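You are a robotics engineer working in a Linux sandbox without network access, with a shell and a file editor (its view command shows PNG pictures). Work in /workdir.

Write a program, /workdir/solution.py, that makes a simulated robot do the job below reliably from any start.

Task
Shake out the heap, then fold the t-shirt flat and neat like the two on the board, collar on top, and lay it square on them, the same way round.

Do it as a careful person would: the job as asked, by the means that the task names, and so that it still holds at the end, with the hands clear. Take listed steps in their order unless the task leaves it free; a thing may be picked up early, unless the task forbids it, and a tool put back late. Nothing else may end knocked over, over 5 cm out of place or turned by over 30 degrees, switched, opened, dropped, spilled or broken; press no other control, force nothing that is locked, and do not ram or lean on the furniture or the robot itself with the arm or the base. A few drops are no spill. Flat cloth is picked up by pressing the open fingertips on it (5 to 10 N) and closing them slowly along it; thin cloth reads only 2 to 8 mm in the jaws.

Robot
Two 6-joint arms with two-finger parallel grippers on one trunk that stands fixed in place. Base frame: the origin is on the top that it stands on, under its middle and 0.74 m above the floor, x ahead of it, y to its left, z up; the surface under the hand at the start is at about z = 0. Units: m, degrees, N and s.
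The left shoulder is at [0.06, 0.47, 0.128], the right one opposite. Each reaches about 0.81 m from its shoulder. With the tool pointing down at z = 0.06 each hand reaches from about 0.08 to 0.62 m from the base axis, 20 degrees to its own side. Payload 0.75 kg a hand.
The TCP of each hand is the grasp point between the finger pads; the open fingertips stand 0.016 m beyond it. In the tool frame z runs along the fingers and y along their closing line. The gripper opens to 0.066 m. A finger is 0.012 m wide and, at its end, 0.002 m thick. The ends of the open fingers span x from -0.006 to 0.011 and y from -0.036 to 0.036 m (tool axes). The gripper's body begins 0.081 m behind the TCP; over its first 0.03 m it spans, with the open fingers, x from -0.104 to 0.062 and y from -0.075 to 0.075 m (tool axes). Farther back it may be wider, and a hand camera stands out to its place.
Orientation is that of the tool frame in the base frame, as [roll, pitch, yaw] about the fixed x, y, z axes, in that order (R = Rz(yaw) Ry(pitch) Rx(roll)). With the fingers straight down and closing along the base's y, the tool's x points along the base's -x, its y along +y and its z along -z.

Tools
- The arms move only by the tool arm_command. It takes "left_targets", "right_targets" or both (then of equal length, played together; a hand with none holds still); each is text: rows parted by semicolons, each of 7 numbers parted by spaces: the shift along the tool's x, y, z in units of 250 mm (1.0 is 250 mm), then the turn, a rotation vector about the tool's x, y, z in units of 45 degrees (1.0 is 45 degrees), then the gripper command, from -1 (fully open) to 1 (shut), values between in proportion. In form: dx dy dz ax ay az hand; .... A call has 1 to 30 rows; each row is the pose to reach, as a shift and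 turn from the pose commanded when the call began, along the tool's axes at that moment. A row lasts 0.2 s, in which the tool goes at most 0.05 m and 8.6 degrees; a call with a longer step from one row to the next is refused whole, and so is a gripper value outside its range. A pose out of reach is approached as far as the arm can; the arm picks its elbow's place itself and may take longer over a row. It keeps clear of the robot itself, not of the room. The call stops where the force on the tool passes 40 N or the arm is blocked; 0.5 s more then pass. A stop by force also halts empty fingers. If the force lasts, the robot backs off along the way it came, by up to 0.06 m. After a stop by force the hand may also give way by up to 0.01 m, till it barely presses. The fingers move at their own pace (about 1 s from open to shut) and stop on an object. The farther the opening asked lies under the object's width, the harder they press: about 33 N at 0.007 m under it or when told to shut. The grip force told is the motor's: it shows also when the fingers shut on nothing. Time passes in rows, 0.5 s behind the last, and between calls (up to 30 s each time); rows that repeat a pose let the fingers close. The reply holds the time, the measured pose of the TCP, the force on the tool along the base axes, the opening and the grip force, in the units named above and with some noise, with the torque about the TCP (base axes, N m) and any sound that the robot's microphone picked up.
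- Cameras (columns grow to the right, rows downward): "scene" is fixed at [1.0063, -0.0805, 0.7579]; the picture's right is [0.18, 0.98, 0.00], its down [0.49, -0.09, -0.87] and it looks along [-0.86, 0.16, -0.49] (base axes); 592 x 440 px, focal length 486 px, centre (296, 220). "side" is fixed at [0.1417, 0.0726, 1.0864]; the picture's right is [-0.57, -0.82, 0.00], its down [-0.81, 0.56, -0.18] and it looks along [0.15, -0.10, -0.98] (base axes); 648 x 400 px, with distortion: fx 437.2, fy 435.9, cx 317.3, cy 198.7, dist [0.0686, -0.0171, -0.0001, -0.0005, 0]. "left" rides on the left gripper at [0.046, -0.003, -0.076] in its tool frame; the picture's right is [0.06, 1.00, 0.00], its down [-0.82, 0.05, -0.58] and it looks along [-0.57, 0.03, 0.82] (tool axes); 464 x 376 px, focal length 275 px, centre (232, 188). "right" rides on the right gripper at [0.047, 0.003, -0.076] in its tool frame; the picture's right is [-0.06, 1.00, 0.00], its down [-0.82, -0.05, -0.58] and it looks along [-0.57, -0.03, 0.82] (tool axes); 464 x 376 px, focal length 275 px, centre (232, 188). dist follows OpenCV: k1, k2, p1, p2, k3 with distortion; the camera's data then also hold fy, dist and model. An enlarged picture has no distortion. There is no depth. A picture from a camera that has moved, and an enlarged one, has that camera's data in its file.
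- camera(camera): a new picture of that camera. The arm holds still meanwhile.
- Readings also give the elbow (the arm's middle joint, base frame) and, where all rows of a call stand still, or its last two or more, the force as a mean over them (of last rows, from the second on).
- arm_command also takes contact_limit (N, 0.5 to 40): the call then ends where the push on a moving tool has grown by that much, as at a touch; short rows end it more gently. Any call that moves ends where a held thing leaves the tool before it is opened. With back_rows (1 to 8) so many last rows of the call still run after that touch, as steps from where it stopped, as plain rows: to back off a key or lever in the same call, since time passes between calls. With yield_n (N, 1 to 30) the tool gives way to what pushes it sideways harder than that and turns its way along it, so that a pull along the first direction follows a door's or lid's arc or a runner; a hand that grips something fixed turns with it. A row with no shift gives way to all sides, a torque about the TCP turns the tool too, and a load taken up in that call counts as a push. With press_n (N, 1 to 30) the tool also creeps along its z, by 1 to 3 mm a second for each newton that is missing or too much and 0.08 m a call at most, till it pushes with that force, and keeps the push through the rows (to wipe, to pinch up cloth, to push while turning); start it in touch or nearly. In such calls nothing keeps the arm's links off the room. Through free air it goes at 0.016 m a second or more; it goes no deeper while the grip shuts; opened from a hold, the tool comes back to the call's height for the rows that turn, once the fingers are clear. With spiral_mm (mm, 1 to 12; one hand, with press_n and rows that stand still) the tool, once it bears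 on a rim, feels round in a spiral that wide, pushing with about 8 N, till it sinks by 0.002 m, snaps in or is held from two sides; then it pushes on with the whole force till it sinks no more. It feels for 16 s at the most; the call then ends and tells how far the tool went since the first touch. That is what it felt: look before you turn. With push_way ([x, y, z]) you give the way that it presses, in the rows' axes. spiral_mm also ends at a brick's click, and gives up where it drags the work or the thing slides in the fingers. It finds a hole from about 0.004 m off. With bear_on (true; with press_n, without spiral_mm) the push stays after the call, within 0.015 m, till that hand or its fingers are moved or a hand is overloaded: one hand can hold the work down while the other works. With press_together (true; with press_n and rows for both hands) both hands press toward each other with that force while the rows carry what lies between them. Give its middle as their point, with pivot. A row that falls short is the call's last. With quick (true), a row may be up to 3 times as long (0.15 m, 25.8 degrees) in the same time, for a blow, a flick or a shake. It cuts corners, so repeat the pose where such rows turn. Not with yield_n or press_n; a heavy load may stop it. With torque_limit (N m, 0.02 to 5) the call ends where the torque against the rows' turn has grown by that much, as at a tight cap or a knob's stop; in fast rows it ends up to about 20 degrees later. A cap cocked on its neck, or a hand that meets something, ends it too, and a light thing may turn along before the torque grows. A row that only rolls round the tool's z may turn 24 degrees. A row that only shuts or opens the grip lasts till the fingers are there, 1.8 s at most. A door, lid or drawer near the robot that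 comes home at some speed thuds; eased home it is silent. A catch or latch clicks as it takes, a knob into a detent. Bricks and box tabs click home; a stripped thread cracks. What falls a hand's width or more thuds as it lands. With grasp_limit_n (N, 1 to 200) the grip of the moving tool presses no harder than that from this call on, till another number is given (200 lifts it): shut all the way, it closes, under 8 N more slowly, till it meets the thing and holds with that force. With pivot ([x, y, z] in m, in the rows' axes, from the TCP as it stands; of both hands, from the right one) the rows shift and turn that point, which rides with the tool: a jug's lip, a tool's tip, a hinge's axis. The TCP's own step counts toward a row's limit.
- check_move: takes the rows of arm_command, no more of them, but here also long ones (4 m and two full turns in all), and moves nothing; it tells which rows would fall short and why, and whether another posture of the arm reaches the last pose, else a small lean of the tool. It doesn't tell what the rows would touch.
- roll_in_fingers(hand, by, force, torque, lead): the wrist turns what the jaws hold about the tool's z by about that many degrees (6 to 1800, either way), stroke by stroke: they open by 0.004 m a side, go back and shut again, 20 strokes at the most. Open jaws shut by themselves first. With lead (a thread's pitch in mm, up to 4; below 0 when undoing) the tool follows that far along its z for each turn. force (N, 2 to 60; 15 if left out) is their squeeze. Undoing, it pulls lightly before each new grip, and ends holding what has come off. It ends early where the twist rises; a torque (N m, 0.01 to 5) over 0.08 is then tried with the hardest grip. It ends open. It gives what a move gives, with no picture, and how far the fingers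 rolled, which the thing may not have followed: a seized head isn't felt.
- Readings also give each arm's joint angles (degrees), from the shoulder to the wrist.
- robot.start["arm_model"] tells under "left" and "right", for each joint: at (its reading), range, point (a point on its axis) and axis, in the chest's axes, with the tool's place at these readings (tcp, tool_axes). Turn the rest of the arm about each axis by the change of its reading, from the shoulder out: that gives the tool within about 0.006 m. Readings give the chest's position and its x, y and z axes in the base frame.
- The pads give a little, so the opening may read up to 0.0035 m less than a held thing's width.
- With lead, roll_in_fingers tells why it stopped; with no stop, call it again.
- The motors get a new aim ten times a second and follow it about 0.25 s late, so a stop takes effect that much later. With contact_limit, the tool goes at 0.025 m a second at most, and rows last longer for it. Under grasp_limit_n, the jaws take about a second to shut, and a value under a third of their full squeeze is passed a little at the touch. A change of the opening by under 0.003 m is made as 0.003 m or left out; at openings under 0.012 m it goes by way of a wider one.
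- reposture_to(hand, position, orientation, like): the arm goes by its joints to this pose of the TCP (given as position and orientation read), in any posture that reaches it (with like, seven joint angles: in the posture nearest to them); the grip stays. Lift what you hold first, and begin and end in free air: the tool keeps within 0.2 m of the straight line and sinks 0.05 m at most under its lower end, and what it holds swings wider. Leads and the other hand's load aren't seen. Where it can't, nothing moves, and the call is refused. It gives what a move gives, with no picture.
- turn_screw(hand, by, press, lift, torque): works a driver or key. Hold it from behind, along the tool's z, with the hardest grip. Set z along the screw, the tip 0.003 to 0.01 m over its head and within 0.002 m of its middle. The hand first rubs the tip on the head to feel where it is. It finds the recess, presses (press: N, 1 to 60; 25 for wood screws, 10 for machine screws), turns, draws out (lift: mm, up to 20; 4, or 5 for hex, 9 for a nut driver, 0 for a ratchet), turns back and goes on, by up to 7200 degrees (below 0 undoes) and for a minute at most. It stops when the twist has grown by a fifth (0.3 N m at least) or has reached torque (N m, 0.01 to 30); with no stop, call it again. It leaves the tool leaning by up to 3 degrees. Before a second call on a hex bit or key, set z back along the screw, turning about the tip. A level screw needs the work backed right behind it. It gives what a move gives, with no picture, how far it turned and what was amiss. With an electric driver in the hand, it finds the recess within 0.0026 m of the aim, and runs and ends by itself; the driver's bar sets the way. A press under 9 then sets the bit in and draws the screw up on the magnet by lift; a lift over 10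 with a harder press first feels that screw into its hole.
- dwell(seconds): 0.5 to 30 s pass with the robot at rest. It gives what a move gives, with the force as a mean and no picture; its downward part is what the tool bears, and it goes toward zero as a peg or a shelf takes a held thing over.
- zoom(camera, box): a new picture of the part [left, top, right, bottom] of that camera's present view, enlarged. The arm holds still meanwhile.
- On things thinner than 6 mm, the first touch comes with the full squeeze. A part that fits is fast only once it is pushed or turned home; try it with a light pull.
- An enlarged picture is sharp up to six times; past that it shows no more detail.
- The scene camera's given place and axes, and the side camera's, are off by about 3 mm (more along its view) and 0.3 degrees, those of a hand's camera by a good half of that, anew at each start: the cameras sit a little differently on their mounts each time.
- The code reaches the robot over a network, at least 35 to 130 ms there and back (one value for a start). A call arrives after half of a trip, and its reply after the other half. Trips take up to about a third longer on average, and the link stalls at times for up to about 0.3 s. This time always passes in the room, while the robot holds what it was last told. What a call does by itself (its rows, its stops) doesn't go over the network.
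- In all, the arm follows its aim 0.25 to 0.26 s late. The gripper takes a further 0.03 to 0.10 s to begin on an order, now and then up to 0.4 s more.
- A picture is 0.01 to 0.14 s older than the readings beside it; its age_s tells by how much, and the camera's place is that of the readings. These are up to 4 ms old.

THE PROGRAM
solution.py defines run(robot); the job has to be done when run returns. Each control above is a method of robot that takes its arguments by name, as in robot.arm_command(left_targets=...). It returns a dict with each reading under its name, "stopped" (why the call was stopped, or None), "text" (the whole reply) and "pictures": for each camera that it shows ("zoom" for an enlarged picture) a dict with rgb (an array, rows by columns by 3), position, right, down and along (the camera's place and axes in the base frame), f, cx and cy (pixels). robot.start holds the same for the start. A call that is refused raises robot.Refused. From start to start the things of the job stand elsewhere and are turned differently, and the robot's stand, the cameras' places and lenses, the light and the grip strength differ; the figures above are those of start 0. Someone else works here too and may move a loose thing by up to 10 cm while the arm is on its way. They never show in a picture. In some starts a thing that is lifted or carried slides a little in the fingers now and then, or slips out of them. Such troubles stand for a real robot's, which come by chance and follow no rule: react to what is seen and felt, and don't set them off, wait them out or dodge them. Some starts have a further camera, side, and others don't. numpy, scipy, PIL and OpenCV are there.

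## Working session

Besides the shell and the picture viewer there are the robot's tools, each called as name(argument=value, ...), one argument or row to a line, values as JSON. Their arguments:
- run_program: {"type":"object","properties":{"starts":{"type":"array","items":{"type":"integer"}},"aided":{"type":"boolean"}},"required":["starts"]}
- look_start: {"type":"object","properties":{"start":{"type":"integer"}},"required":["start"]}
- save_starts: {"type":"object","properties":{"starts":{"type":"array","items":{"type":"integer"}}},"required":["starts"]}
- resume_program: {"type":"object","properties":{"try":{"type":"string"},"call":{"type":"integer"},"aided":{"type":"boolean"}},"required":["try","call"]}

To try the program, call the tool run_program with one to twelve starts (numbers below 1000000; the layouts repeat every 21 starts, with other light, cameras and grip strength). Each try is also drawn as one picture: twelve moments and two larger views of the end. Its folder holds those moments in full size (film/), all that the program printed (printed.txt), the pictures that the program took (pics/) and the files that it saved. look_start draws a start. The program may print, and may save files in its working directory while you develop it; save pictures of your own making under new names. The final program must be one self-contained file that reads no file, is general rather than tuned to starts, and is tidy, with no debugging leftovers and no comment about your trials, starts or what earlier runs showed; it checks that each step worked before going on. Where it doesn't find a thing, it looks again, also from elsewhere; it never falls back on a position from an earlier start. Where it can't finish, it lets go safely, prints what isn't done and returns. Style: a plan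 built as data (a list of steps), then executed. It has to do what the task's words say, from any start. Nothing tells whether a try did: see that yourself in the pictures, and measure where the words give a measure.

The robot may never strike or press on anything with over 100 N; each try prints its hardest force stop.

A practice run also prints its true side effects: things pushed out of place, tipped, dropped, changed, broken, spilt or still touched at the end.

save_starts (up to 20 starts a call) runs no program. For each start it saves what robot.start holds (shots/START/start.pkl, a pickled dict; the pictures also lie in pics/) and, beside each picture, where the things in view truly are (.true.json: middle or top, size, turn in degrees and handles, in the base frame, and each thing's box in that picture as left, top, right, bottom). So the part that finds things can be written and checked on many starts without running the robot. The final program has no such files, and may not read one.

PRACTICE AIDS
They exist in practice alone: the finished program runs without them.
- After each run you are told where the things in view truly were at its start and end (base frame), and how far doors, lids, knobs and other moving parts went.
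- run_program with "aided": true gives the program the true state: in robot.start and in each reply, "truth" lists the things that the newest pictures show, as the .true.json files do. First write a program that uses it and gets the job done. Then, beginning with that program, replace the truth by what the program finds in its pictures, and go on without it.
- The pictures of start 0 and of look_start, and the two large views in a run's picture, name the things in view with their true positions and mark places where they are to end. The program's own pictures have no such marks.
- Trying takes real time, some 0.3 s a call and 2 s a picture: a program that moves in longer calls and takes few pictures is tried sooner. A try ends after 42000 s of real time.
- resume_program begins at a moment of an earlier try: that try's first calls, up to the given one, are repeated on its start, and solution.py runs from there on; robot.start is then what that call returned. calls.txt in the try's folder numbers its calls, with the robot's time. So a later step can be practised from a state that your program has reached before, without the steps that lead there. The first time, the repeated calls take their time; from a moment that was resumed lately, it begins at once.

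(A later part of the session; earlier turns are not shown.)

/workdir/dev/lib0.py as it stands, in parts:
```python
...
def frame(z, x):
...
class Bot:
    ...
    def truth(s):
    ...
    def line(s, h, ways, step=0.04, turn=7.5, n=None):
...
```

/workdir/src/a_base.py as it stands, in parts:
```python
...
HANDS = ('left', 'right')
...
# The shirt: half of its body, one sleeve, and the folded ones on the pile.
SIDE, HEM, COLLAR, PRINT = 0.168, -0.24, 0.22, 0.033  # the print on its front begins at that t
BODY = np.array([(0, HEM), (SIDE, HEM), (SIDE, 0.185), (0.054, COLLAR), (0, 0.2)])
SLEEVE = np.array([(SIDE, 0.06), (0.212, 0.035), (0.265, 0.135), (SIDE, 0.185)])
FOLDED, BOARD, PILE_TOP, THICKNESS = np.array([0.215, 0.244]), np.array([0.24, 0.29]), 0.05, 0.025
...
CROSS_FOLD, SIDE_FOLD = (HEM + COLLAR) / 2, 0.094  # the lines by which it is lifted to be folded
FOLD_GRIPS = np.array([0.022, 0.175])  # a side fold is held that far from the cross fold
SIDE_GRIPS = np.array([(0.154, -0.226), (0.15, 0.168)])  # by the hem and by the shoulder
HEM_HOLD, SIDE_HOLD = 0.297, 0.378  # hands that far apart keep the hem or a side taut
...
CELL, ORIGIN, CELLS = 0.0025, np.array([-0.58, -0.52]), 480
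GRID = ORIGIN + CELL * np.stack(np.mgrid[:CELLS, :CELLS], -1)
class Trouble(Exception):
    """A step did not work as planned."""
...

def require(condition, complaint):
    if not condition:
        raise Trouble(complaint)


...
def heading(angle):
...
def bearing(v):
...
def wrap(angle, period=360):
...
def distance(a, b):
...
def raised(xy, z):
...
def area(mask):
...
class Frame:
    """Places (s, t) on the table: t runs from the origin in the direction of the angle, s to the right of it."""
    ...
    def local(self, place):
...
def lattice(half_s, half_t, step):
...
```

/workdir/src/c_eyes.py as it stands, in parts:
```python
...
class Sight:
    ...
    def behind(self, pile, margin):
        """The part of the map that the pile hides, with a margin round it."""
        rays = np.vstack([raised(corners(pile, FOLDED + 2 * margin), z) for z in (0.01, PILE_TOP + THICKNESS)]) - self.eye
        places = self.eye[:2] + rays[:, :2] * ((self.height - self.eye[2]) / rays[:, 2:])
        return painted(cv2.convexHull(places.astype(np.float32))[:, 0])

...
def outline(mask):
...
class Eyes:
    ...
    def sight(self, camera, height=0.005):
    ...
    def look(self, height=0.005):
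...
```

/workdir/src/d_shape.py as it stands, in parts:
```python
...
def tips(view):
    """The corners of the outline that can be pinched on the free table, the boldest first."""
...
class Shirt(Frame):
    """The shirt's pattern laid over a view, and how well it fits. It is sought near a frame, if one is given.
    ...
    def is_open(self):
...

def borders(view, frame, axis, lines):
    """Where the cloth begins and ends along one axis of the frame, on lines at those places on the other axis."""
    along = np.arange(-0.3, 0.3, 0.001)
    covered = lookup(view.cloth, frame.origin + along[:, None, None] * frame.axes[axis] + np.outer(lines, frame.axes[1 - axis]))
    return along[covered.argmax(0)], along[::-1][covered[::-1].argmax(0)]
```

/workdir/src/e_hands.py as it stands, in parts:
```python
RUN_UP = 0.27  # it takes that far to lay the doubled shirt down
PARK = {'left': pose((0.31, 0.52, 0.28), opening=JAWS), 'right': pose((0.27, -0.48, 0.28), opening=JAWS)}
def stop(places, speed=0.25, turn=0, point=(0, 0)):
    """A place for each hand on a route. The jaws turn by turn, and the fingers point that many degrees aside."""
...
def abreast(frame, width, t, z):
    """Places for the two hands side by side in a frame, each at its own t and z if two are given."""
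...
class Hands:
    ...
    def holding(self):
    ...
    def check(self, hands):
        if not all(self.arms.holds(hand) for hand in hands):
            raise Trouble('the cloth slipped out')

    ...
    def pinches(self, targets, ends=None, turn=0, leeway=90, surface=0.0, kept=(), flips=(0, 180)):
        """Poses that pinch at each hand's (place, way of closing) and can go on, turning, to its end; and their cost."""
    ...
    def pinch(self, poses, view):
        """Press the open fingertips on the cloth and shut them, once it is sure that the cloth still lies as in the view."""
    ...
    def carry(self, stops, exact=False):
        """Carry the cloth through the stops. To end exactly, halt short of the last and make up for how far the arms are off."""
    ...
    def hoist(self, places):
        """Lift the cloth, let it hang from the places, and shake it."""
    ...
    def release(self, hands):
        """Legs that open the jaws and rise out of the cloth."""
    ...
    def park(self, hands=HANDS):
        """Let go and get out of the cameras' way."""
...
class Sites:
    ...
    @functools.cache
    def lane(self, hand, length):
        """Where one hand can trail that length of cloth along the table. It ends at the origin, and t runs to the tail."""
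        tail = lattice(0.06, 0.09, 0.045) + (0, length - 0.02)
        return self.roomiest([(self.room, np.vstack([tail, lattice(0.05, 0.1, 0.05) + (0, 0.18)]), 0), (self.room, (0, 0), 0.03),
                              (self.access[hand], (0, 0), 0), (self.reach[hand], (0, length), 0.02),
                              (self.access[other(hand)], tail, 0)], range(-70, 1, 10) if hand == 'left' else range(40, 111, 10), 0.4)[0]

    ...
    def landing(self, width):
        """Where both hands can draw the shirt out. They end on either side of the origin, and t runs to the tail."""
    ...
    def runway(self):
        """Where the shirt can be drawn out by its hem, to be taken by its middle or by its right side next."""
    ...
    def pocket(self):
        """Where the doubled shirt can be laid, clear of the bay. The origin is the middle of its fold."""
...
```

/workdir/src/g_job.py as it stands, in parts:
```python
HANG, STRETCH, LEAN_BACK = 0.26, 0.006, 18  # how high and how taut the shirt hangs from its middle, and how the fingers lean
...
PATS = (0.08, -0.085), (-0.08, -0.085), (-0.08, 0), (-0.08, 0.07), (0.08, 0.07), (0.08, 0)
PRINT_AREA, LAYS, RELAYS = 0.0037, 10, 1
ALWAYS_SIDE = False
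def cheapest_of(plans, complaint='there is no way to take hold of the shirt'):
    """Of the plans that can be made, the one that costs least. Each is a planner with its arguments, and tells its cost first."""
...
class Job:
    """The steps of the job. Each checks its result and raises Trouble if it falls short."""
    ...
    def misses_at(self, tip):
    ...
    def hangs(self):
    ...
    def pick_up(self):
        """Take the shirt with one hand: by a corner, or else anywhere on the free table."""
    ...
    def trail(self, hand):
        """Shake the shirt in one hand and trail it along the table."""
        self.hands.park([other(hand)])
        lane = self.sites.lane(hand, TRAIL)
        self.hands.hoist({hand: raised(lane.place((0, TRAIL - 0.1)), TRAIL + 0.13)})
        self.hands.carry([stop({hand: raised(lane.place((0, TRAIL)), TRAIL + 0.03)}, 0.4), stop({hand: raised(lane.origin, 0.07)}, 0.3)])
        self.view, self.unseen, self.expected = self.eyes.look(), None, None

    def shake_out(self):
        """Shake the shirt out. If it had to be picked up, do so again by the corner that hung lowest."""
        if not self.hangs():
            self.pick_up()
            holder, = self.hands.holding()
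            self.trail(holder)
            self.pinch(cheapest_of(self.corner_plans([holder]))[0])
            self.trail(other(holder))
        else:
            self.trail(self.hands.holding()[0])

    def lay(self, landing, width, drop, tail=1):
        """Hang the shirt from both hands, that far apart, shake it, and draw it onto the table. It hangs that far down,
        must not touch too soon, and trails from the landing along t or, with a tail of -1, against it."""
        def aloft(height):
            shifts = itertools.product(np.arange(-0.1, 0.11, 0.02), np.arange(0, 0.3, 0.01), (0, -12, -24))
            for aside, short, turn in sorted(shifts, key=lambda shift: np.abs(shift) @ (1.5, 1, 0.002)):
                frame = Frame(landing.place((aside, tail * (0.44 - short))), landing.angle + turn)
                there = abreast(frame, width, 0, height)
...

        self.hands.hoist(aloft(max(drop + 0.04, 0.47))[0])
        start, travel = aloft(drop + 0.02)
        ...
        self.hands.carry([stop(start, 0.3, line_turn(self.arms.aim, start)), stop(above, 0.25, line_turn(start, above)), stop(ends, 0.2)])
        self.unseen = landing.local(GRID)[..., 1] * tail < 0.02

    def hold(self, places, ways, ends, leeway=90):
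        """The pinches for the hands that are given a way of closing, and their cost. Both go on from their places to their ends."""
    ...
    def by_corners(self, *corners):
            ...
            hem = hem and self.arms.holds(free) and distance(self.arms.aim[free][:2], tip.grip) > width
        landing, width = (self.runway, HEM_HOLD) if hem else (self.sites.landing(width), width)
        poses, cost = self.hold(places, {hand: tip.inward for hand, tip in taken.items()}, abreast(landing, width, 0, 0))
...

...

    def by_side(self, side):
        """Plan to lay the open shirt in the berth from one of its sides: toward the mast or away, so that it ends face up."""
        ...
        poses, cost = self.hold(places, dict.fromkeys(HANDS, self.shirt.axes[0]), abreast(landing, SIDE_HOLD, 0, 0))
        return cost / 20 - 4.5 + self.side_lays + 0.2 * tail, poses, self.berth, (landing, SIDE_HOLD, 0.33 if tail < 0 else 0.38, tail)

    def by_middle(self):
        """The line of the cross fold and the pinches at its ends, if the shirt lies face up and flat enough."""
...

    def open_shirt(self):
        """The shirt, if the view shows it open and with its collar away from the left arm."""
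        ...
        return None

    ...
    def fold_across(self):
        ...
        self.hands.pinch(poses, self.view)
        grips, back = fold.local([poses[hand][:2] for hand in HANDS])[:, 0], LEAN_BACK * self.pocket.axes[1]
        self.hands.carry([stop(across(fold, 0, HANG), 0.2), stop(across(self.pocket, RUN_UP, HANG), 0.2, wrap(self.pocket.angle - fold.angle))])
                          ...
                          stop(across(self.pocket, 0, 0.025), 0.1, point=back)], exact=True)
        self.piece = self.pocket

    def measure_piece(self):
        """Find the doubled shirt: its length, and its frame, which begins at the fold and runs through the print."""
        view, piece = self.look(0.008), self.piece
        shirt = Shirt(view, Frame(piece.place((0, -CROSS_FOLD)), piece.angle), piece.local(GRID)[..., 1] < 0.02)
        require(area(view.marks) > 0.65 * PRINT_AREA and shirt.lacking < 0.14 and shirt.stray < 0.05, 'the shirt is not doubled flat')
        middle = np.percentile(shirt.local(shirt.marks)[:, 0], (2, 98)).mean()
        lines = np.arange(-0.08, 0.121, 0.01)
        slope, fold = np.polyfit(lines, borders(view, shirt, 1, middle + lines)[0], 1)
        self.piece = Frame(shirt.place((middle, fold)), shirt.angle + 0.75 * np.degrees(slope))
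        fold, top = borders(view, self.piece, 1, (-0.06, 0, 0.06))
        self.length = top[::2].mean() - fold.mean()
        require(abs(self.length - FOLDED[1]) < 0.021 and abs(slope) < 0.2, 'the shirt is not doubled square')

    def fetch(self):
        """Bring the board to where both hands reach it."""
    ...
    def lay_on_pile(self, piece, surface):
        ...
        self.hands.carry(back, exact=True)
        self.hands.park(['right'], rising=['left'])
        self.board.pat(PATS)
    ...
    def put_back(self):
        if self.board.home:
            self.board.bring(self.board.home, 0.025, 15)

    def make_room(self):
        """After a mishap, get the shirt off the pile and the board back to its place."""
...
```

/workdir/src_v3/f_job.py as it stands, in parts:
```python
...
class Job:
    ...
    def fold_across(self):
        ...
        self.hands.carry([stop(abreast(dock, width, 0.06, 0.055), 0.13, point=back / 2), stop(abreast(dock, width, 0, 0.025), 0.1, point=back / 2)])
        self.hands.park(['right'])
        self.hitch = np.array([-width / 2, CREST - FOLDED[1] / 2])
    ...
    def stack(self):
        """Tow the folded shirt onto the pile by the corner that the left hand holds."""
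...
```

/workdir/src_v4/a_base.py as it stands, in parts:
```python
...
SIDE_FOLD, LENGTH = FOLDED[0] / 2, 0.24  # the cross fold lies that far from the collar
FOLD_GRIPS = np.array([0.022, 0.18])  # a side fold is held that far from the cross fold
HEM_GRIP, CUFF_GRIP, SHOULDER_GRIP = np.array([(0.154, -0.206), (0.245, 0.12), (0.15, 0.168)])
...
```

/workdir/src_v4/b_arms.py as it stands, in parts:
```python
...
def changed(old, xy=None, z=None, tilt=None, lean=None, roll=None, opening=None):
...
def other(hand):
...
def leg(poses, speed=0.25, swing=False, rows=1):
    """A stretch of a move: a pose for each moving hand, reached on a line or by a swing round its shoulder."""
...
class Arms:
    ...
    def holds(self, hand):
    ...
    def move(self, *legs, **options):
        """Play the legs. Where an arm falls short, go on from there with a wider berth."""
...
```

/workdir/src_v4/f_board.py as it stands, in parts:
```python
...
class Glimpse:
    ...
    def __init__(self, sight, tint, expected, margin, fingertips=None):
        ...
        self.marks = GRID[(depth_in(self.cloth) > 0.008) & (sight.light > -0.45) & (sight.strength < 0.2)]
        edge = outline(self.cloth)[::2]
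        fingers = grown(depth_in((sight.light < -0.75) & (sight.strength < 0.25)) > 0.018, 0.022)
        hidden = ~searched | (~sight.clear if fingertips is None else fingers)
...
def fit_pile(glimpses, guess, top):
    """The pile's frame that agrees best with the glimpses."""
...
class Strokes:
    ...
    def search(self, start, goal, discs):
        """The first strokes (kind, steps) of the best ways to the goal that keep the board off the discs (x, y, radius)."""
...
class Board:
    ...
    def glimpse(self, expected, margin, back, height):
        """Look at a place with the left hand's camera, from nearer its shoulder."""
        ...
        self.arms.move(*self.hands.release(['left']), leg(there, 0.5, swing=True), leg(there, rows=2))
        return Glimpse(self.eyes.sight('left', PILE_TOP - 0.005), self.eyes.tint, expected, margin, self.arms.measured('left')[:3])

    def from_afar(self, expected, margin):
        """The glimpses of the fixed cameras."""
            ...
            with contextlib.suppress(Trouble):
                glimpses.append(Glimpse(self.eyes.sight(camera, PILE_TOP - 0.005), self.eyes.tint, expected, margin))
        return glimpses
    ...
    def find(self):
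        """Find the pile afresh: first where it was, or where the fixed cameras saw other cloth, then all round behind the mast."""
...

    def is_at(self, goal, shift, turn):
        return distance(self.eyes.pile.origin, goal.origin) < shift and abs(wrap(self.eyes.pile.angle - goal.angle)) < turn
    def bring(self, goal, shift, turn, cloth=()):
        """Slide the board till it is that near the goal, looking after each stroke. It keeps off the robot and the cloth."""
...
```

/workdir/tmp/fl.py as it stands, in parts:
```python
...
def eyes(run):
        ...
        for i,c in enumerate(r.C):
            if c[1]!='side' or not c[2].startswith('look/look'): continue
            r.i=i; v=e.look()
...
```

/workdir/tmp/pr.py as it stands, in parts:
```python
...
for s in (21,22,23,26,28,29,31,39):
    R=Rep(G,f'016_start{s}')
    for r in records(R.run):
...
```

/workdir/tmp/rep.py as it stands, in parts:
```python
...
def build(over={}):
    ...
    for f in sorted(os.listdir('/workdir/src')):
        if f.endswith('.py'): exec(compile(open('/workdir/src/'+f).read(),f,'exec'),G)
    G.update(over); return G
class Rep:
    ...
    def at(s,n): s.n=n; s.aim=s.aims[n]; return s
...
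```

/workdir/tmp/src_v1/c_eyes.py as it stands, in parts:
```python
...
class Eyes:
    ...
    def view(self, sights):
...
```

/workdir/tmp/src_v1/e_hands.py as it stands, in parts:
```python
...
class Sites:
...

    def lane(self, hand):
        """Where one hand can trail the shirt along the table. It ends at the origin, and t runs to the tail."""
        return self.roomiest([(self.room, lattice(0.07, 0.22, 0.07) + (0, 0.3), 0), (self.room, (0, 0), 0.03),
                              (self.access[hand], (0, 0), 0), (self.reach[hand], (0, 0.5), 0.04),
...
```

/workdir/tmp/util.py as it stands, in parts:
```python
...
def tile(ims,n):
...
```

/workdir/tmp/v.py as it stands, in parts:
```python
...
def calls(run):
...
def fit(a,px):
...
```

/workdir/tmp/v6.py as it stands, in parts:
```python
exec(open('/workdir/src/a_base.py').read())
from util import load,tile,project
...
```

```bash
cd /workdir; python - <<'E'
def sub(f,a,b):
    s=open('src/'+f).read(); assert s.count(a)==1,(f,a,s.count(a)); open('src/'+f,'w').write(s.replace(a,b))
def cut(f,a,b,new):
    s=open('src/'+f).read(); i=s.index(a); j=s.index(b,i) if b else len(s); open('src/'+f,'w').write(s[:i]+new+s[j:])
sub('a_base.py','''def require(''','''class Slip(Trouble):
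    """The cloth has left a hand."""


def require(''')
sub('e_hands.py',"raise Trouble('the cloth slipped out')","raise Slip('the cloth slipped out')")
sub('e_hands.py',"RUN_UP = 0.27  # it takes that far to lay the doubled shirt down","TRAIL, RUN_UP = 0.48, 0.27  # it takes that far to trail the shirt, and to lay the doubled shirt down")
sub('e_hands.py','''    def lane(self, hand, length):
        """Where one hand can trail that length of cloth along the table. It ends at the origin, and t runs to the tail."""
        tail = lattice(0.06, 0.09, 0.045) + (0, length - 0.02)''','''    def lane(self, hand):
        """Where one hand can trail the shirt along the table. It ends at the origin, and t runs to the tail."""
        tail = lattice(0.06, 0.09, 0.045) + (0, TRAIL - 0.02)''')
sub('e_hands.py',"(self.reach[hand], (0, length), 0.02)","(self.reach[hand], (0, TRAIL), 0.02)")
sub('c_eyes.py',"for z in (0.01, PILE_TOP + THICKNESS)]","for z in (0.01, PILE_TOP + 2 * THICKNESS)]")
sub('f_board.py',"self.eyes.sight('left', PILE_TOP - 0.005)","self.eyes.sight('left', self.top - 0.005)")
sub('f_board.py',"self.eyes.sight(camera, PILE_TOP - 0.005)","self.eyes.sight(camera, self.top - 0.005)")
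sub('f_board.py',"        edge = outline(self.cloth)[::2]\n","        self.jutting = area(red & ~sight.behind(expected, 0.02))\n        edge = outline(self.cloth)[::2]\n")
sub('f_board.py','''    def is_at(self''','''    def pat(self, places):
        """Pat the top shirt down at these places of the pile."""
        legs, pile = self.hands.release(['left']), self.eyes.pile
        for place in pile.place(places):
            down = self.hands.pinches({'left': (place, pile.axes[1])}, leeway=0, surface=PILE_TOP + 0.004)[0]['left']
            down = changed(down, opening=0.05)
            up = {'left': changed(down, z=self.top + 0.05)}
            legs += [leg(up, 0.45), leg({'left': down}, 0.2), leg({'left': down}), leg(up, 0.2)]
        self.arms.move(*legs)

    def judge(self):
        """How much of the print shows on the pile, how far it lies off the pile's middle, and how much cloth juts out."""
        pile = self.eyes.pile
        glimpses = self.from_afar(pile, 0.08)
        jutting = max((glimpse.jutting for glimpse in glimpses), default=0)
        marks = max((pile.local(glimpse.marks) for glimpse in glimpses if glimpse.eye[2] > 2 * distance(glimpse.eye[:2], pile.origin)),
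                    key=len, default=())
        if len(marks) * CELL ** 2 < 0.75 * PRINT_AREA:
            near = self.glimpse(pile, 0.08, 0.1, 0.3)
            marks = max(marks, fit_pile([near], pile, self.top).local(near.marks), key=len)
        require(len(marks), 'the front of the shirt does not show')
        return len(marks) * CELL ** 2, marks.mean(0), jutting

    def is_at(self''')
sub('a_base.py',"SIDE, HEM, COLLAR, PRINT = 0.168, -0.24, 0.22, 0.033  # the print on its front begins at that t\n","SIDE, HEM, COLLAR = 0.168, -0.24, 0.22\nPRINT, PRINT_AREA = 0.033, 0.0037  # the print on its front begins at that t\n")
g='g_job.py'
sub(g,"PRINT_AREA, LAYS, RELAYS = 0.0037, 10, 1","LAYS, RELAYS = 10, 1")
sub(g,"self.sites.lane(hand, TRAIL)","self.sites.lane(hand)")
sub(g,"self.view, self.unseen, self.expected = self.eyes.look(), None, None","self.view, self.unseen = self.eyes.look(), None")
cut(g,"    def shake_out(","        def aloft(",'''    def shake_out(self):
        """Shake the shirt out. If it had to be picked up, do so again by the corner that hung lowest."""
        if self.hangs():
            return self.trail(self.hands.holding()[0])
        self.pick_up()
        holder, = self.hands.holding()
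        self.trail(holder)
        with contextlib.suppress(Miss):
            self.pinch(cheapest_of(self.corner_plans([holder]))[0])
            self.trail(other(holder))

    def lay(self, landing, width, drop, tail=1, expected=None):
        """Hang the shirt from both hands, that far apart, shake it, and draw it onto the table. It hangs that far down,
        must not touch too soon, and trails from the landing along t or, with a tail of -1, against it."""
''')
sub(g,"        self.hands.hoist(aloft(max(drop","""        landing = landing or self.sites.landing(width)
        self.unseen, self.expected, self.missed = landing.local(GRID)[..., 1] * tail < 0.02, expected, []
        self.side_lays += expected is self.berth
        self.hands.hoist(aloft(max(drop""")
sub(g,"        self.unseen = landing.local(GRID)[..., 1] * tail < 0.02\n","")
cut(g,"        landing, width = (self.runway, HEM_HOLD)","    def by_side(",'''        poses, cost = self.hold(places, {hand: tip.inward for hand, tip in taken.items()}, abreast(self.runway, width, 0, 0))
        cost = cost / 20 - np.mean([tip.boldness + 0.3 * tip.is_square - self.misses_at(tip) for tip in taken.values()])
        if hem:
            expected = Frame(self.runway.place((0, -SIDE_GRIPS[0, 1])), self.runway.angle)
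            return cost - 1.5 - len(taken) / 2, poses, (self.runway, HEM_HOLD, 0.46, 1, expected)
        cost += 0.5 * any(tip.is_hem for tip in taken.values()) * (len(self.hands.holding()) == 2)
        return cost - 2 * width + 0.3 * len(taken), poses, (None, width, 0.37 if width > 0.42 else 0.49)

    def corner_plans(self, holding):
        corners = [tip for tip in tips(self.view) if all(distance(tip.grip, self.arms.aim[hand][:2]) > 0.1 for hand in holding)][:6]
        pairs = list(itertools.permutations([tip for tip in corners if tip.is_hem or not holding], 2)) if len(holding) != 1 else []
        pairs += [(None, tip) if hand == 'left' else (tip, None) for hand in holding for tip in corners]
        return [(self.by_corners, *pair) for pair in pairs]

''')
sub(g,"poses, self.berth, (landing, SIDE_HOLD, 0.33 if tail < 0 else 0.38, tail)","poses, (landing, SIDE_HOLD, 0.33 if tail < 0 else 0.38, tail, self.berth)")
cut(g,"    def open_shirt(","        grips, back = fold",'''    def find_shirt(self):
        """Look at the shirt. If it lies open, with its collar away from the left arm, let go of it for a clear view."""
        self.hands.park([hand for hand in HANDS if not self.arms.holds(hand)])
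        self.view, self.shirt = self.eyes.look(), None
        if self.unseen is not None:
            fits = (Shirt(self.view, near, self.unseen) for near in dict.fromkeys((self.expected, None)))
            self.shirt = next((fit for fit in fits if fit.is_open() and abs(wrap(fit.angle + 30)) < 85), None)
        if self.shirt and self.hands.holding():
            self.hands.park()
            self.find_shirt()

    def spread(self):
        """Lay the shirt out by ever better grips, till it lies face up and can be taken by its middle."""
        self.side_lays, ropes = 0, 0
        for _ in range(LAYS):
            require(not self.hangs(), 'the shirt hangs from a hand')
            self.find_shirt()
            with contextlib.suppress(Trouble):
                require(self.side_lays or not ALWAYS_SIDE, 'x')
                return self.by_middle()
            ropes = ropes + 1 if area(self.view.cloth) < 0.05 and self.unseen is not None else 0
            require(ropes < 2, 'the shirt is twisted')
            sides = [(self.by_side, side) for side in (-1, 1) if self.shirt]
            poses, how = cheapest_of(sides + self.corner_plans(self.hands.holding()))
            with contextlib.suppress(Miss, Slip):
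                self.pinch(poses)
                self.lay(*how)
        raise Trouble('the shirt does not come to lie flat')

    def fold_across(self):
        """Hang the shirt from its middle and draw it down with the hem half underneath."""
        def across(frame, t, z):
            return abreast(Frame(frame.place((grips.mean(), 0)), frame.angle), np.ptp(grips) + STRETCH, t, z)

        self.hands.park()
        self.find_shirt()
        fold, poses = self.by_middle()
        self.hands.pinch(poses, self.view)
''')
sub(g,"self.hands.park(['right'], rising=['left'])","self.hands.park(['right'])")
cut(g,"    def make_room(",None,'''    def put_down(self):
        """Let the shirt down onto the free table."""
        hand, spot = self.hands.holding()[0], self.pocket.place((0.06, 0.1))
        self.hands.park([other(hand)])
        self.hands.hoist({hand: raised(spot, 0.55)})
        self.hands.carry([stop({hand: raised(spot, 0.1)}, 0.4)])

    def make_room(self):
        """After a mishap at the pile, get the shirt off it and the board back to its place."""
        if self.board.top > PILE_TOP:
            with contextlib.suppress(Trouble):
                if not self.hands.holding():
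                    self.pick_up()
            if not self.hands.holding():
                pile = self.eyes.pile
                self.hands.park()
                self.hands.pinch(self.hands.pinches({'left': (pile.origin, pile.axes[0])}, surface=PILE_TOP + 0.006)[0], None)
            self.put_down()
            self.board.top = PILE_TOP
        self.hands.park()
        self.put_back()

    def withdraw(self):
        """Leave things safe, however far the job has got."""
        for action in [self.put_down] * self.hangs() + [self.hands.park, self.put_back, self.hands.park]:
            with contextlib.suppress(Trouble):
                action()


# The steps: what each does, how, and the step to go back to if it goes wrong. After a mere miss a step is begun again.
PLAN = [('look the table over', Job.survey, Job.survey),
        ('make room', Job.make_room, Job.make_room),
        ('shake out the heap', Job.shake_out, Job.shake_out),
        ('spread the shirt', Job.spread, Job.shake_out),
        ('fold the shirt across', Job.fold_across, Job.spread),
        ('check the cross fold', Job.measure_piece, Job.shake_out),
        ('fetch the board', Job.fetch, Job.fetch),
        ('fold the sides under on the pile', Job.fold_sides, Job.make_room),
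        ('check the shirt on the pile', Job.inspect, Job.make_room),
        ('put the board back', Job.put_back, Job.put_back)]
SETBACKS, PATIENCE = 20, 1000  # after so many setbacks or seconds, nothing is begun again


def run(robot):
    job, steps, index, setbacks = Job(robot), [step for _, step, _ in PLAN], 0, 0
    while index < len(PLAN):
        name, step, fallback = PLAN[index]
        try:
            step(job)
            index += 1
        except Trouble as trouble:
            print(f'Could not {name}: {trouble}.')
            setbacks += 1
            if setbacks > SETBACKS or job.arms.reading['time_s'] > PATIENCE:
                break
            if not isinstance(trouble, Miss):
                index = steps.index(fallback)
    job.withdraw()
    print('Not done: ' + ', '.join(name for name, *_ in PLAN[index:]) + '.' if index < len(PLAN) else 'Done.')
''')
sub(g,'''        if self.board.home:
            self.board.bring(''','''        if self.board.home:
            self.board.find(lost=False)
            self.board.bring(''') if 0 else 0
E
grep -A3 -h 'put_back\|bring/stroke' runs/016_start28/log.txt | grep -A2 'press_n' | grep -o 'got=\[[^]]*\]' | tail -22 | awk -F, '{printf "%s", $3}'; echo
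cd tmp; cat > pm.py <<'E'
from rep import *
from lays import records
G=build(); globals().update({k:G[k] for k in 'GRID Frame bearing distance area Shirt borders wrap'.split()})
import re
ims=[]
for s in (21,22,23,26,28,29,31,39):
    R=Rep(G,f'016_start{s}'); L=open(f'/workdir/runs/{R.run}/log.txt').read()
    m=re.search(r'SITES .*?\] \S+ (\[.*?\]) (\S+)',L); pocket=Frame(eval(m[1]),float(m[2]))
    for n,(cam,f) in R.files.items():
        if cam=='side' and R.where[n].startswith('measure_piece') or cam=='side' and 'look/look' in R.where[n] and any(c[1]=='zside' and n<c[0]<=n+2 for c in calls(R.run)):
            v=R.at(n).eyes.look(.008); T=R.truth.get(n+1) or R.truth[n-1]
            sh=Shirt(v,Frame(pocket.place((0,.01)),pocket.angle),pocket.local(GRID)[...,1]<.02)
            M=sh.local(sh.marks); mid=np.percentile(M[:,0],(2,98)).mean(); lines=np.arange(-.08,.121,.01)
            slope,fold=np.polyfit(lines,borders(v,sh,1,mid+lines)[0],1)
            F=Frame(sh.place((mid,fold)),sh.angle+np.degrees(slope)); M=F.local(sh.marks)
            best=min(np.arange(-25,26),key=lambda a:np.ptp(np.percentile(Frame((0,0),90+a).local(M)[:,1],(52,98))))
            name=M[Frame((0,0),90+best).local(M)[:,1]>np.percentile(Frame((0,0),90+best).local(M)[:,1],50)]; w,e=np.linalg.eigh(np.cov(name.T)); tilt=wrap(bearing(e[:,1]),180)
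            ss=np.arange(-.16,.161,.004); top=borders(v,F,1,ss)[1]; prof=lambda x:np.interp(abs(x),(0,.054,.168),(.2,.22,.185))
            c=min(np.arange(-.05,.051,.002),key=lambda c:np.std((top-prof(ss-c))[abs(ss-c)<.1]-np.polyval(np.polyfit(ss[abs(ss-c)<.1],(top-prof(ss-c))[abs(ss-c)<.1],1),ss[abs(ss-c)<.1])))
            N=F.local(np.array(T['neck'][:2])); ps=np.percentile(M[:,0],(2,98)).mean()
            print(s,n,f'lack {sh.lacking:.2f} stray {sh.stray:.2f} slope {np.degrees(slope):.0f} tilt {tilt:.0f} neck {N.round(3)} print {ps:.3f} byprint {ps-.11*np.tan(np.radians(tilt)):.3f} outline {c:.3f} len {borders(v,F,1,(-.06,.06))[1].round(3)}')
            im=cv2.resize(((v.cloth*120+v.marks*130).astype('u1'))[...,None].repeat(3,2),None,fx=1,fy=1); g=(np.arange(200)+.5)/200*.5; S,Tt=np.meshgrid(g-.25,.37-g); ij=((F.place(np.stack([S,Tt],-1))-G['ORIGIN'])/G['CELL']).astype('f4'); im=cv2.remap(im,ij[...,1],ij[...,0],1)
            to=lambda q:(int((q[0]+.25)*400),int((.37-q[1])*400)); cv2.line(im,to((0,0)),to((0,.24)),(0,255,0)); cv2.line(im,to((-.17,0)),to((.17,0)),(0,255,0)); cv2.circle(im,to(N),3,(255,0,0),-1); cv2.putText(im,f'{s}:{n}',(2,12),0,.4,(0,255,255)); ims.append(im)
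cv2.imwrite('o.png',tile(ims,8)[...,::-1])
E
python pm.py
```

```text
21 148 lack 0.04 stray 0.00 slope 29 tilt -1 neck [0.089 0.258] print 0.079 byprint 0.081 outline 0.050 len [0.155 0.26 ]
21 186 lack 0.04 stray 0.00 slope 29 tilt -1 neck [0.088 0.259] print 0.078 byprint 0.079 outline 0.050 len [0.155 0.261]
22 163 lack 0.01 stray 0.00 slope -7 tilt 5 neck [-0.025  0.231] print -0.019 byprint -0.029 outline -0.028 len [0.232 0.242]
22 211 lack 0.01 stray 0.00 slope -7 tilt 6 neck [-0.025  0.231] print -0.019 byprint -0.029 outline -0.028 len [0.232 0.242]
23 175 lack 0.01 stray 0.00 slope 12 tilt -3 neck [0.055 0.259] print 0.034 byprint 0.040 outline 0.050 len [0.249 0.252]
23 221 lack 0.01 stray 0.00 slope 12 tilt -3 neck [0.056 0.259] print 0.034 byprint 0.040 outline 0.050 len [0.25  0.252]
26 129 lack 0.04 stray 0.00 slope 0 tilt 22 neck [-0.056  0.213] print 0.001 byprint -0.043 outline 0.050 len [0.208 0.241]
26 169 lack 0.04 stray 0.00 slope 0 tilt 22 neck [-0.057  0.213] print 0.001 byprint -0.044 outline 0.050 len [0.208 0.24 ]
28 81 lack 0.04 stray 0.00 slope 17 tilt 6 neck [0.025 0.249] print 0.046 byprint 0.034 outline 0.046 len [0.201 0.258]
28 127 lack 0.04 stray 0.00 slope 17 tilt 6 neck [0.024 0.249] print 0.046 byprint 0.034 outline 0.042 len [0.201 0.259]
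29 136 lack 0.03 stray 0.00 slope 12 tilt -4 neck [0.028 0.27 ] print 0.034 byprint 0.042 outline 0.010 len [0.254 0.264]
29 182 lack 0.03 stray 0.00 slope 12 tilt -4 neck [0.028 0.271] print 0.035 byprint 0.042 outline 0.010 len [0.254 0.264]
31 89 lack 0.02 stray 0.00 slope -3 tilt 7 neck [-0.036  0.224] print -0.009 byprint -0.022 outline 0.050 len [0.239 0.255]
31 134 lack 0.02 stray 0.00 slope -3 tilt 7 neck [-0.037  0.224] print -0.009 byprint -0.022 outline 0.050 len [0.239 0.255]
39 101 lack 0.06 stray 0.00 slope -4 tilt 0 neck [-0.013  0.259] print -0.013 byprint -0.013 outline 0.014 len [0.262 0.255]
39 133 lack 0.06 stray 0.00 slope -4 tilt 0 neck [-0.013  0.259] print -0.013 byprint -0.013 outline 0.014 len [0.262 0.254]
```

View /workdir/tmp/o.png

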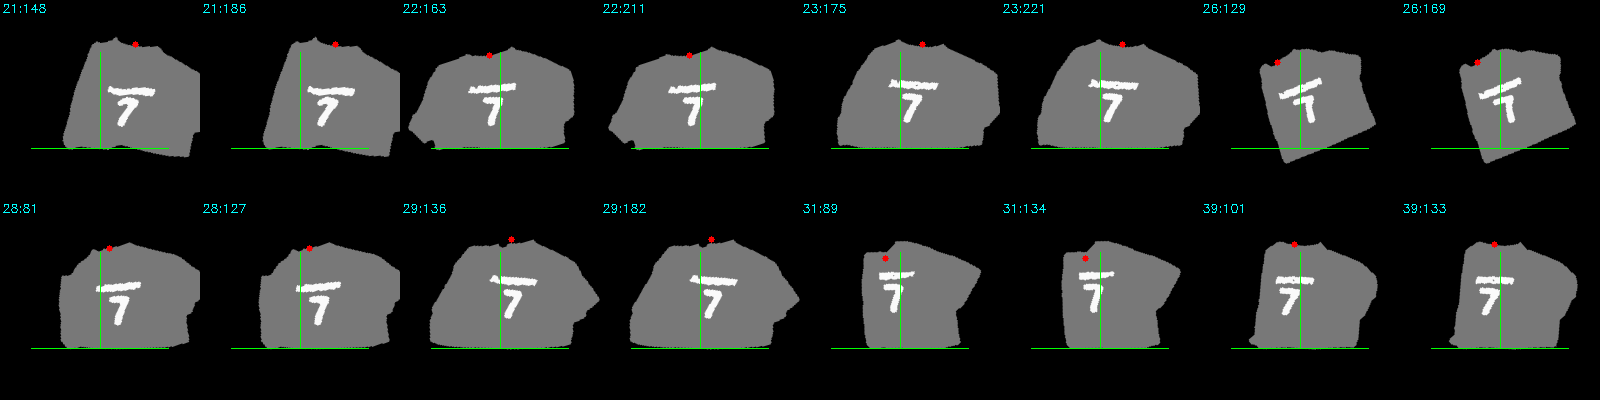

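```bash
cd /workdir; grep -A3 'press_n' runs/016_start28/log.txt runs/016_start29/log.txt -h | grep -A3 'stroke' | grep -o 'got=\[[^]]*\]' | awk -F, '{printf "%s", $3}'; echo
```

```text
(no output)
```

```bash
cd /workdir; for s in 21 22 23 26 28 29 31 39; do echo -n "$s: "; awk '/^\[/{w=$6} /op=/{ if (w ~ /lay_on_pile/) {match($0,/op=[0-9.]*/); printf "%s%.1f ", $1, substr($0,RSTART+3,RLENGTH-3)*1000}}' runs/016_start$s/log.txt | sed 's/[lr]3[0-9]\.[0-9] //g' | cut -c1-150; echo; done; for s in 28 31; do awk '/^\[/{w=$0} /aim=/{ if (w ~ /stroke.*press_n/) {match($0,/got=\[[^]]*\]/); split(substr($0,RSTART,RLENGTH),a,","); printf "%s", a[3]}}' runs/016_start$s/log.txt; echo; done
```

```text
21: l7.3 r5.7 l4.0 r3.0 l3.5 r3.0 l3.5 r3.0 l3.5 r2.7 l3.5 r2.7 

22: l7.5 r6.1 l3.5 r3.2 l3.2 r3.2 l3.2 r3.2 l3.2 r3.0 l3.2 r2.9 

23: l8.4 r3.4 l0.0 r3.0 

26: l5.0 r4.1 l4.0 r3.6 l3.8 r3.6 l3.8 r3.6 l2.4 r3.5 l2.4 r3.4 l5.0 r8.9 l4.3 r7.7 l4.3 r7.7 l4.3 r7.7 l4.3 r7.3 l4.3 r7.2 

28: l4.6 r5.7 l4.0 r4.8 l4.0 r4.8 l3.8 r4.8 l3.8 r4.4 l3.8 r4.4 l2.5 r4.4 l2.5 r4.2 l2.5 r4.2 l2.5 r4.2 l2.5 r4.2 l2.5 r4.2 l0.0 r0.0 

29: l2.0 r6.3 l1.8 r5.5 l1.8 r5.5 l1.8 r5.5 l1.8 r4.7 l1.8 r4.5 

31: l2.0 r4.8 l1.7 r4.4 l1.7 r4.4 l1.7 r4.4 l1.7 r4.1 l1.7 r4.1 l0.0 r5.8 

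39: l2.2 r2.2 l2.2 r2.0 l2.2 r2.0 l2.2 r2.0 l2.2 r2.0 l2.2 r2.0 

 0.042] 0.04] 0.039] 0.042] 0.04] 0.039] 0.042] 0.04] 0.04] 0.042] 0.041] 0.039] 0.043] 0.04] 0.04] 0.059] 0.056] 0.056] 0.061] 0.054] 0.054] 0.054] 0.062] 0.053] 0.053] 0.053]
 0.044] 0.043] 0.042] 0.043] 0.042] 0.041] 0.042] 0.042] 0.041] 0.044] 0.041] 0.04] 0.042] 0.041] 0.039] 0.061] 0.056] 0.055] 0.056] 0.059] 0.054] 0.054] 0.055] 0.059] 0.058] 0.058]
```

```bash
cd /workdir; cat > dev/ed.py <<'E'
def sub(f,a,b):
    s=open('/workdir/src/'+f).read(); assert s.count(a)==1,(f,a,s.count(a)); open('/workdir/src/'+f,'w').write(s.replace(a,b))
def cut(f,a,b,new):
    s=open('/workdir/src/'+f).read(); i=s.index(a); j=s.index(b,i) if b else len(s); open('/workdir/src/'+f,'w').write(s[:i]+new+s[j:])
A,B,C,D,E,F,G='a_base.py b_arms.py c_eyes.py d_shape.py e_hands.py f_board.py g_job.py'.split()
E
PYTHONPATH=dev python - <<'X'
from ed import *
sub(A,"np.array([0.022, 0.18])","np.array([0.022, 0.17])")
sub(F,"surface=PILE_TOP + 0.004)[0]['left']","surface=PILE_TOP)[0]['left']")
sub(D,"def borders(",'''def lettering(marks, about):
    """The frame of the line of letters that tops the print, which stands about that way up."""
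    def upper(angle):
        ts = marks @ heading(angle)
        return marks[ts >= np.median(ts)]

    angle = min(about + np.arange(-40, 41), key=lambda angle: np.std(upper(angle) @ heading(angle)))
    frame = Frame((0, 0), angle)
    return Frame(frame.place(np.percentile(frame.local(upper(angle)), (2, 98), 0).mean(0)), angle)


def borders(''')
cut(G,"    def measure_piece(","    def fetch(",'''    def measure_piece(self):
        """Find the doubled shirt by its print: its frame, which begins at the middle of the fold, and its length."""
        view, lines = self.look(0.008), np.arange(-0.05, 0.111, 0.01)
        require(area(view.marks) > 0.65 * PRINT_AREA, 'the front of the shirt does not show')
        name = lettering(GRID[view.marks], self.pocket.angle)
        skew = np.degrees(np.polyfit(lines, borders(view, name, 1, lines)[0], 1)[0])
        frame = Frame(name.origin, name.angle + skew / 2)
        fold, top = borders(view, frame, 1, (-0.055, 0.055))
        self.piece, self.length = Frame(frame.place((0, fold.mean())), frame.angle), (top - fold).mean()
        require(abs(self.length - FOLDED[1]) < 0.022 and abs(skew) < 14, 'the shirt is not doubled square')
        require(borders(view, self.piece, 0, FOLD_GRIPS)[1].min() > SIDE_FOLD + 0.025, 'the shirt is not doubled flat')

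''')
sub(G,"        self.piece = self.pocket\n","")
X
cd tmp; cat > pm2.py <<'E'
from rep import *
G=build(); globals().update({k:G[k] for k in 'GRID Frame bearing distance area Shirt borders wrap'.split()})
import re
ims=[]; G['require']=lambda c,m:c or print('  !',m)
for s in sys.argv[2:]:
    R=Rep(G,f'{sys.argv[1]}_start{s}'); L=open(f'/workdir/runs/{R.run}/log.txt').read()
    m=re.findall(r'(\[[^]]*\]) (\S+)',re.search('SITES.*',L)[0])[-1]; J=G['Job'].__new__(G['Job']); J.pocket=Frame(eval(m[0]),float(m[1]))
    for n,(cam,f) in R.files.items():
        if cam=='side' and 'look/look' in R.where[n] and any(c[1]=='zside' and n<c[0]<=n+2 for c in calls(R.run)):
            v=R.at(n).eyes.look(.008); T=R.truth.get(n+1) or R.truth[n-1]; J.look=lambda h:v; J.measure_piece(); F=J.piece; N=F.local(np.array(T['neck'][:2]))
            print(s,n,f'len {J.length:.3f} neck {N.round(3)} ang {F.angle-J.pocket.angle:.0f} o {J.pocket.local(F.origin).round(3)} right {borders(v,F,0,G["FOLD_GRIPS"])[1].round(3)} hems {F.local(np.array(T["own_corners"])[:2,:2]).round(2).tolist()}'); break
E
python pm2.py 016 21 22 23 26 28 29 31 39
```

```text
Traceback (most recent call last):
  File "<stdin>", line 2, in <module>
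  File "/workdir/dev/ed.py", line 2, in sub
    s=open('/workdir/src/'+f).read(); assert s.count(a)==1,(f,a,s.count(a)); open('/workdir/src/'+f,'w').write(s.replace(a,b))
                                             ^^^^^^^^^^^^^
AssertionError: ('a_base.py', 'np.array([0.022, 0.18])', 0)
Traceback (most recent call last):
  File "/workdir/tmp/pm2.py", line 10, in <module>
    v=R.at(n).eyes.look(.008); T=R.truth.get(n+1) or R.truth[n-1]; J.look=lambda h:v; J.measure_piece(); F=J.piece; N=F.local(np.array(T['neck'][:2]))
                                                                                      ~~~~~~~~~~~~~~~^^
  File "g_job.py", line 213, in measure_piece
AttributeError: 'Job' object has no attribute 'piece'. Did you mean: 'pinch'?
```

```bash
cd /workdir; ls; ls src dev; wc -l src/*; cat dev/ed.py
```

```text
dev
hist
pics
runs
shots
sim
solution.py
src
src_v1
src_v3
src_v4
start0
tmp
dev:
build.py
dry.py
e1.py
e2.py
e3.py
e4.py
e5.py
e6.py
e7.py
e8.py
e9.py
ed.py
lib0.py
r2.py
shim.py

src:
a_base.py
b_arms.py
c_eyes.py
d_shape.py
e_hands.py
f_board.py
g_job.py
  162 src/a_base.py
  219 src/b_arms.py
  150 src/c_eyes.py
  100 src/d_shape.py
  224 src/e_hands.py
  214 src/f_board.py
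  330 src/g_job.py
 1399 total
def sub(f,a,b):
    s=open('/workdir/src/'+f).read(); assert s.count(a)==1,(f,a,s.count(a)); open('/workdir/src/'+f,'w').write(s.replace(a,b))
def cut(f,a,b,new):
    s=open('/workdir/src/'+f).read(); i=s.index(a); j=s.index(b,i) if b else len(s); open('/workdir/src/'+f,'w').write(s[:i]+new+s[j:])
A,B,C,D,E,F,G='a_base.py b_arms.py c_eyes.py d_shape.py e_hands.py f_board.py g_job.py'.split()
```

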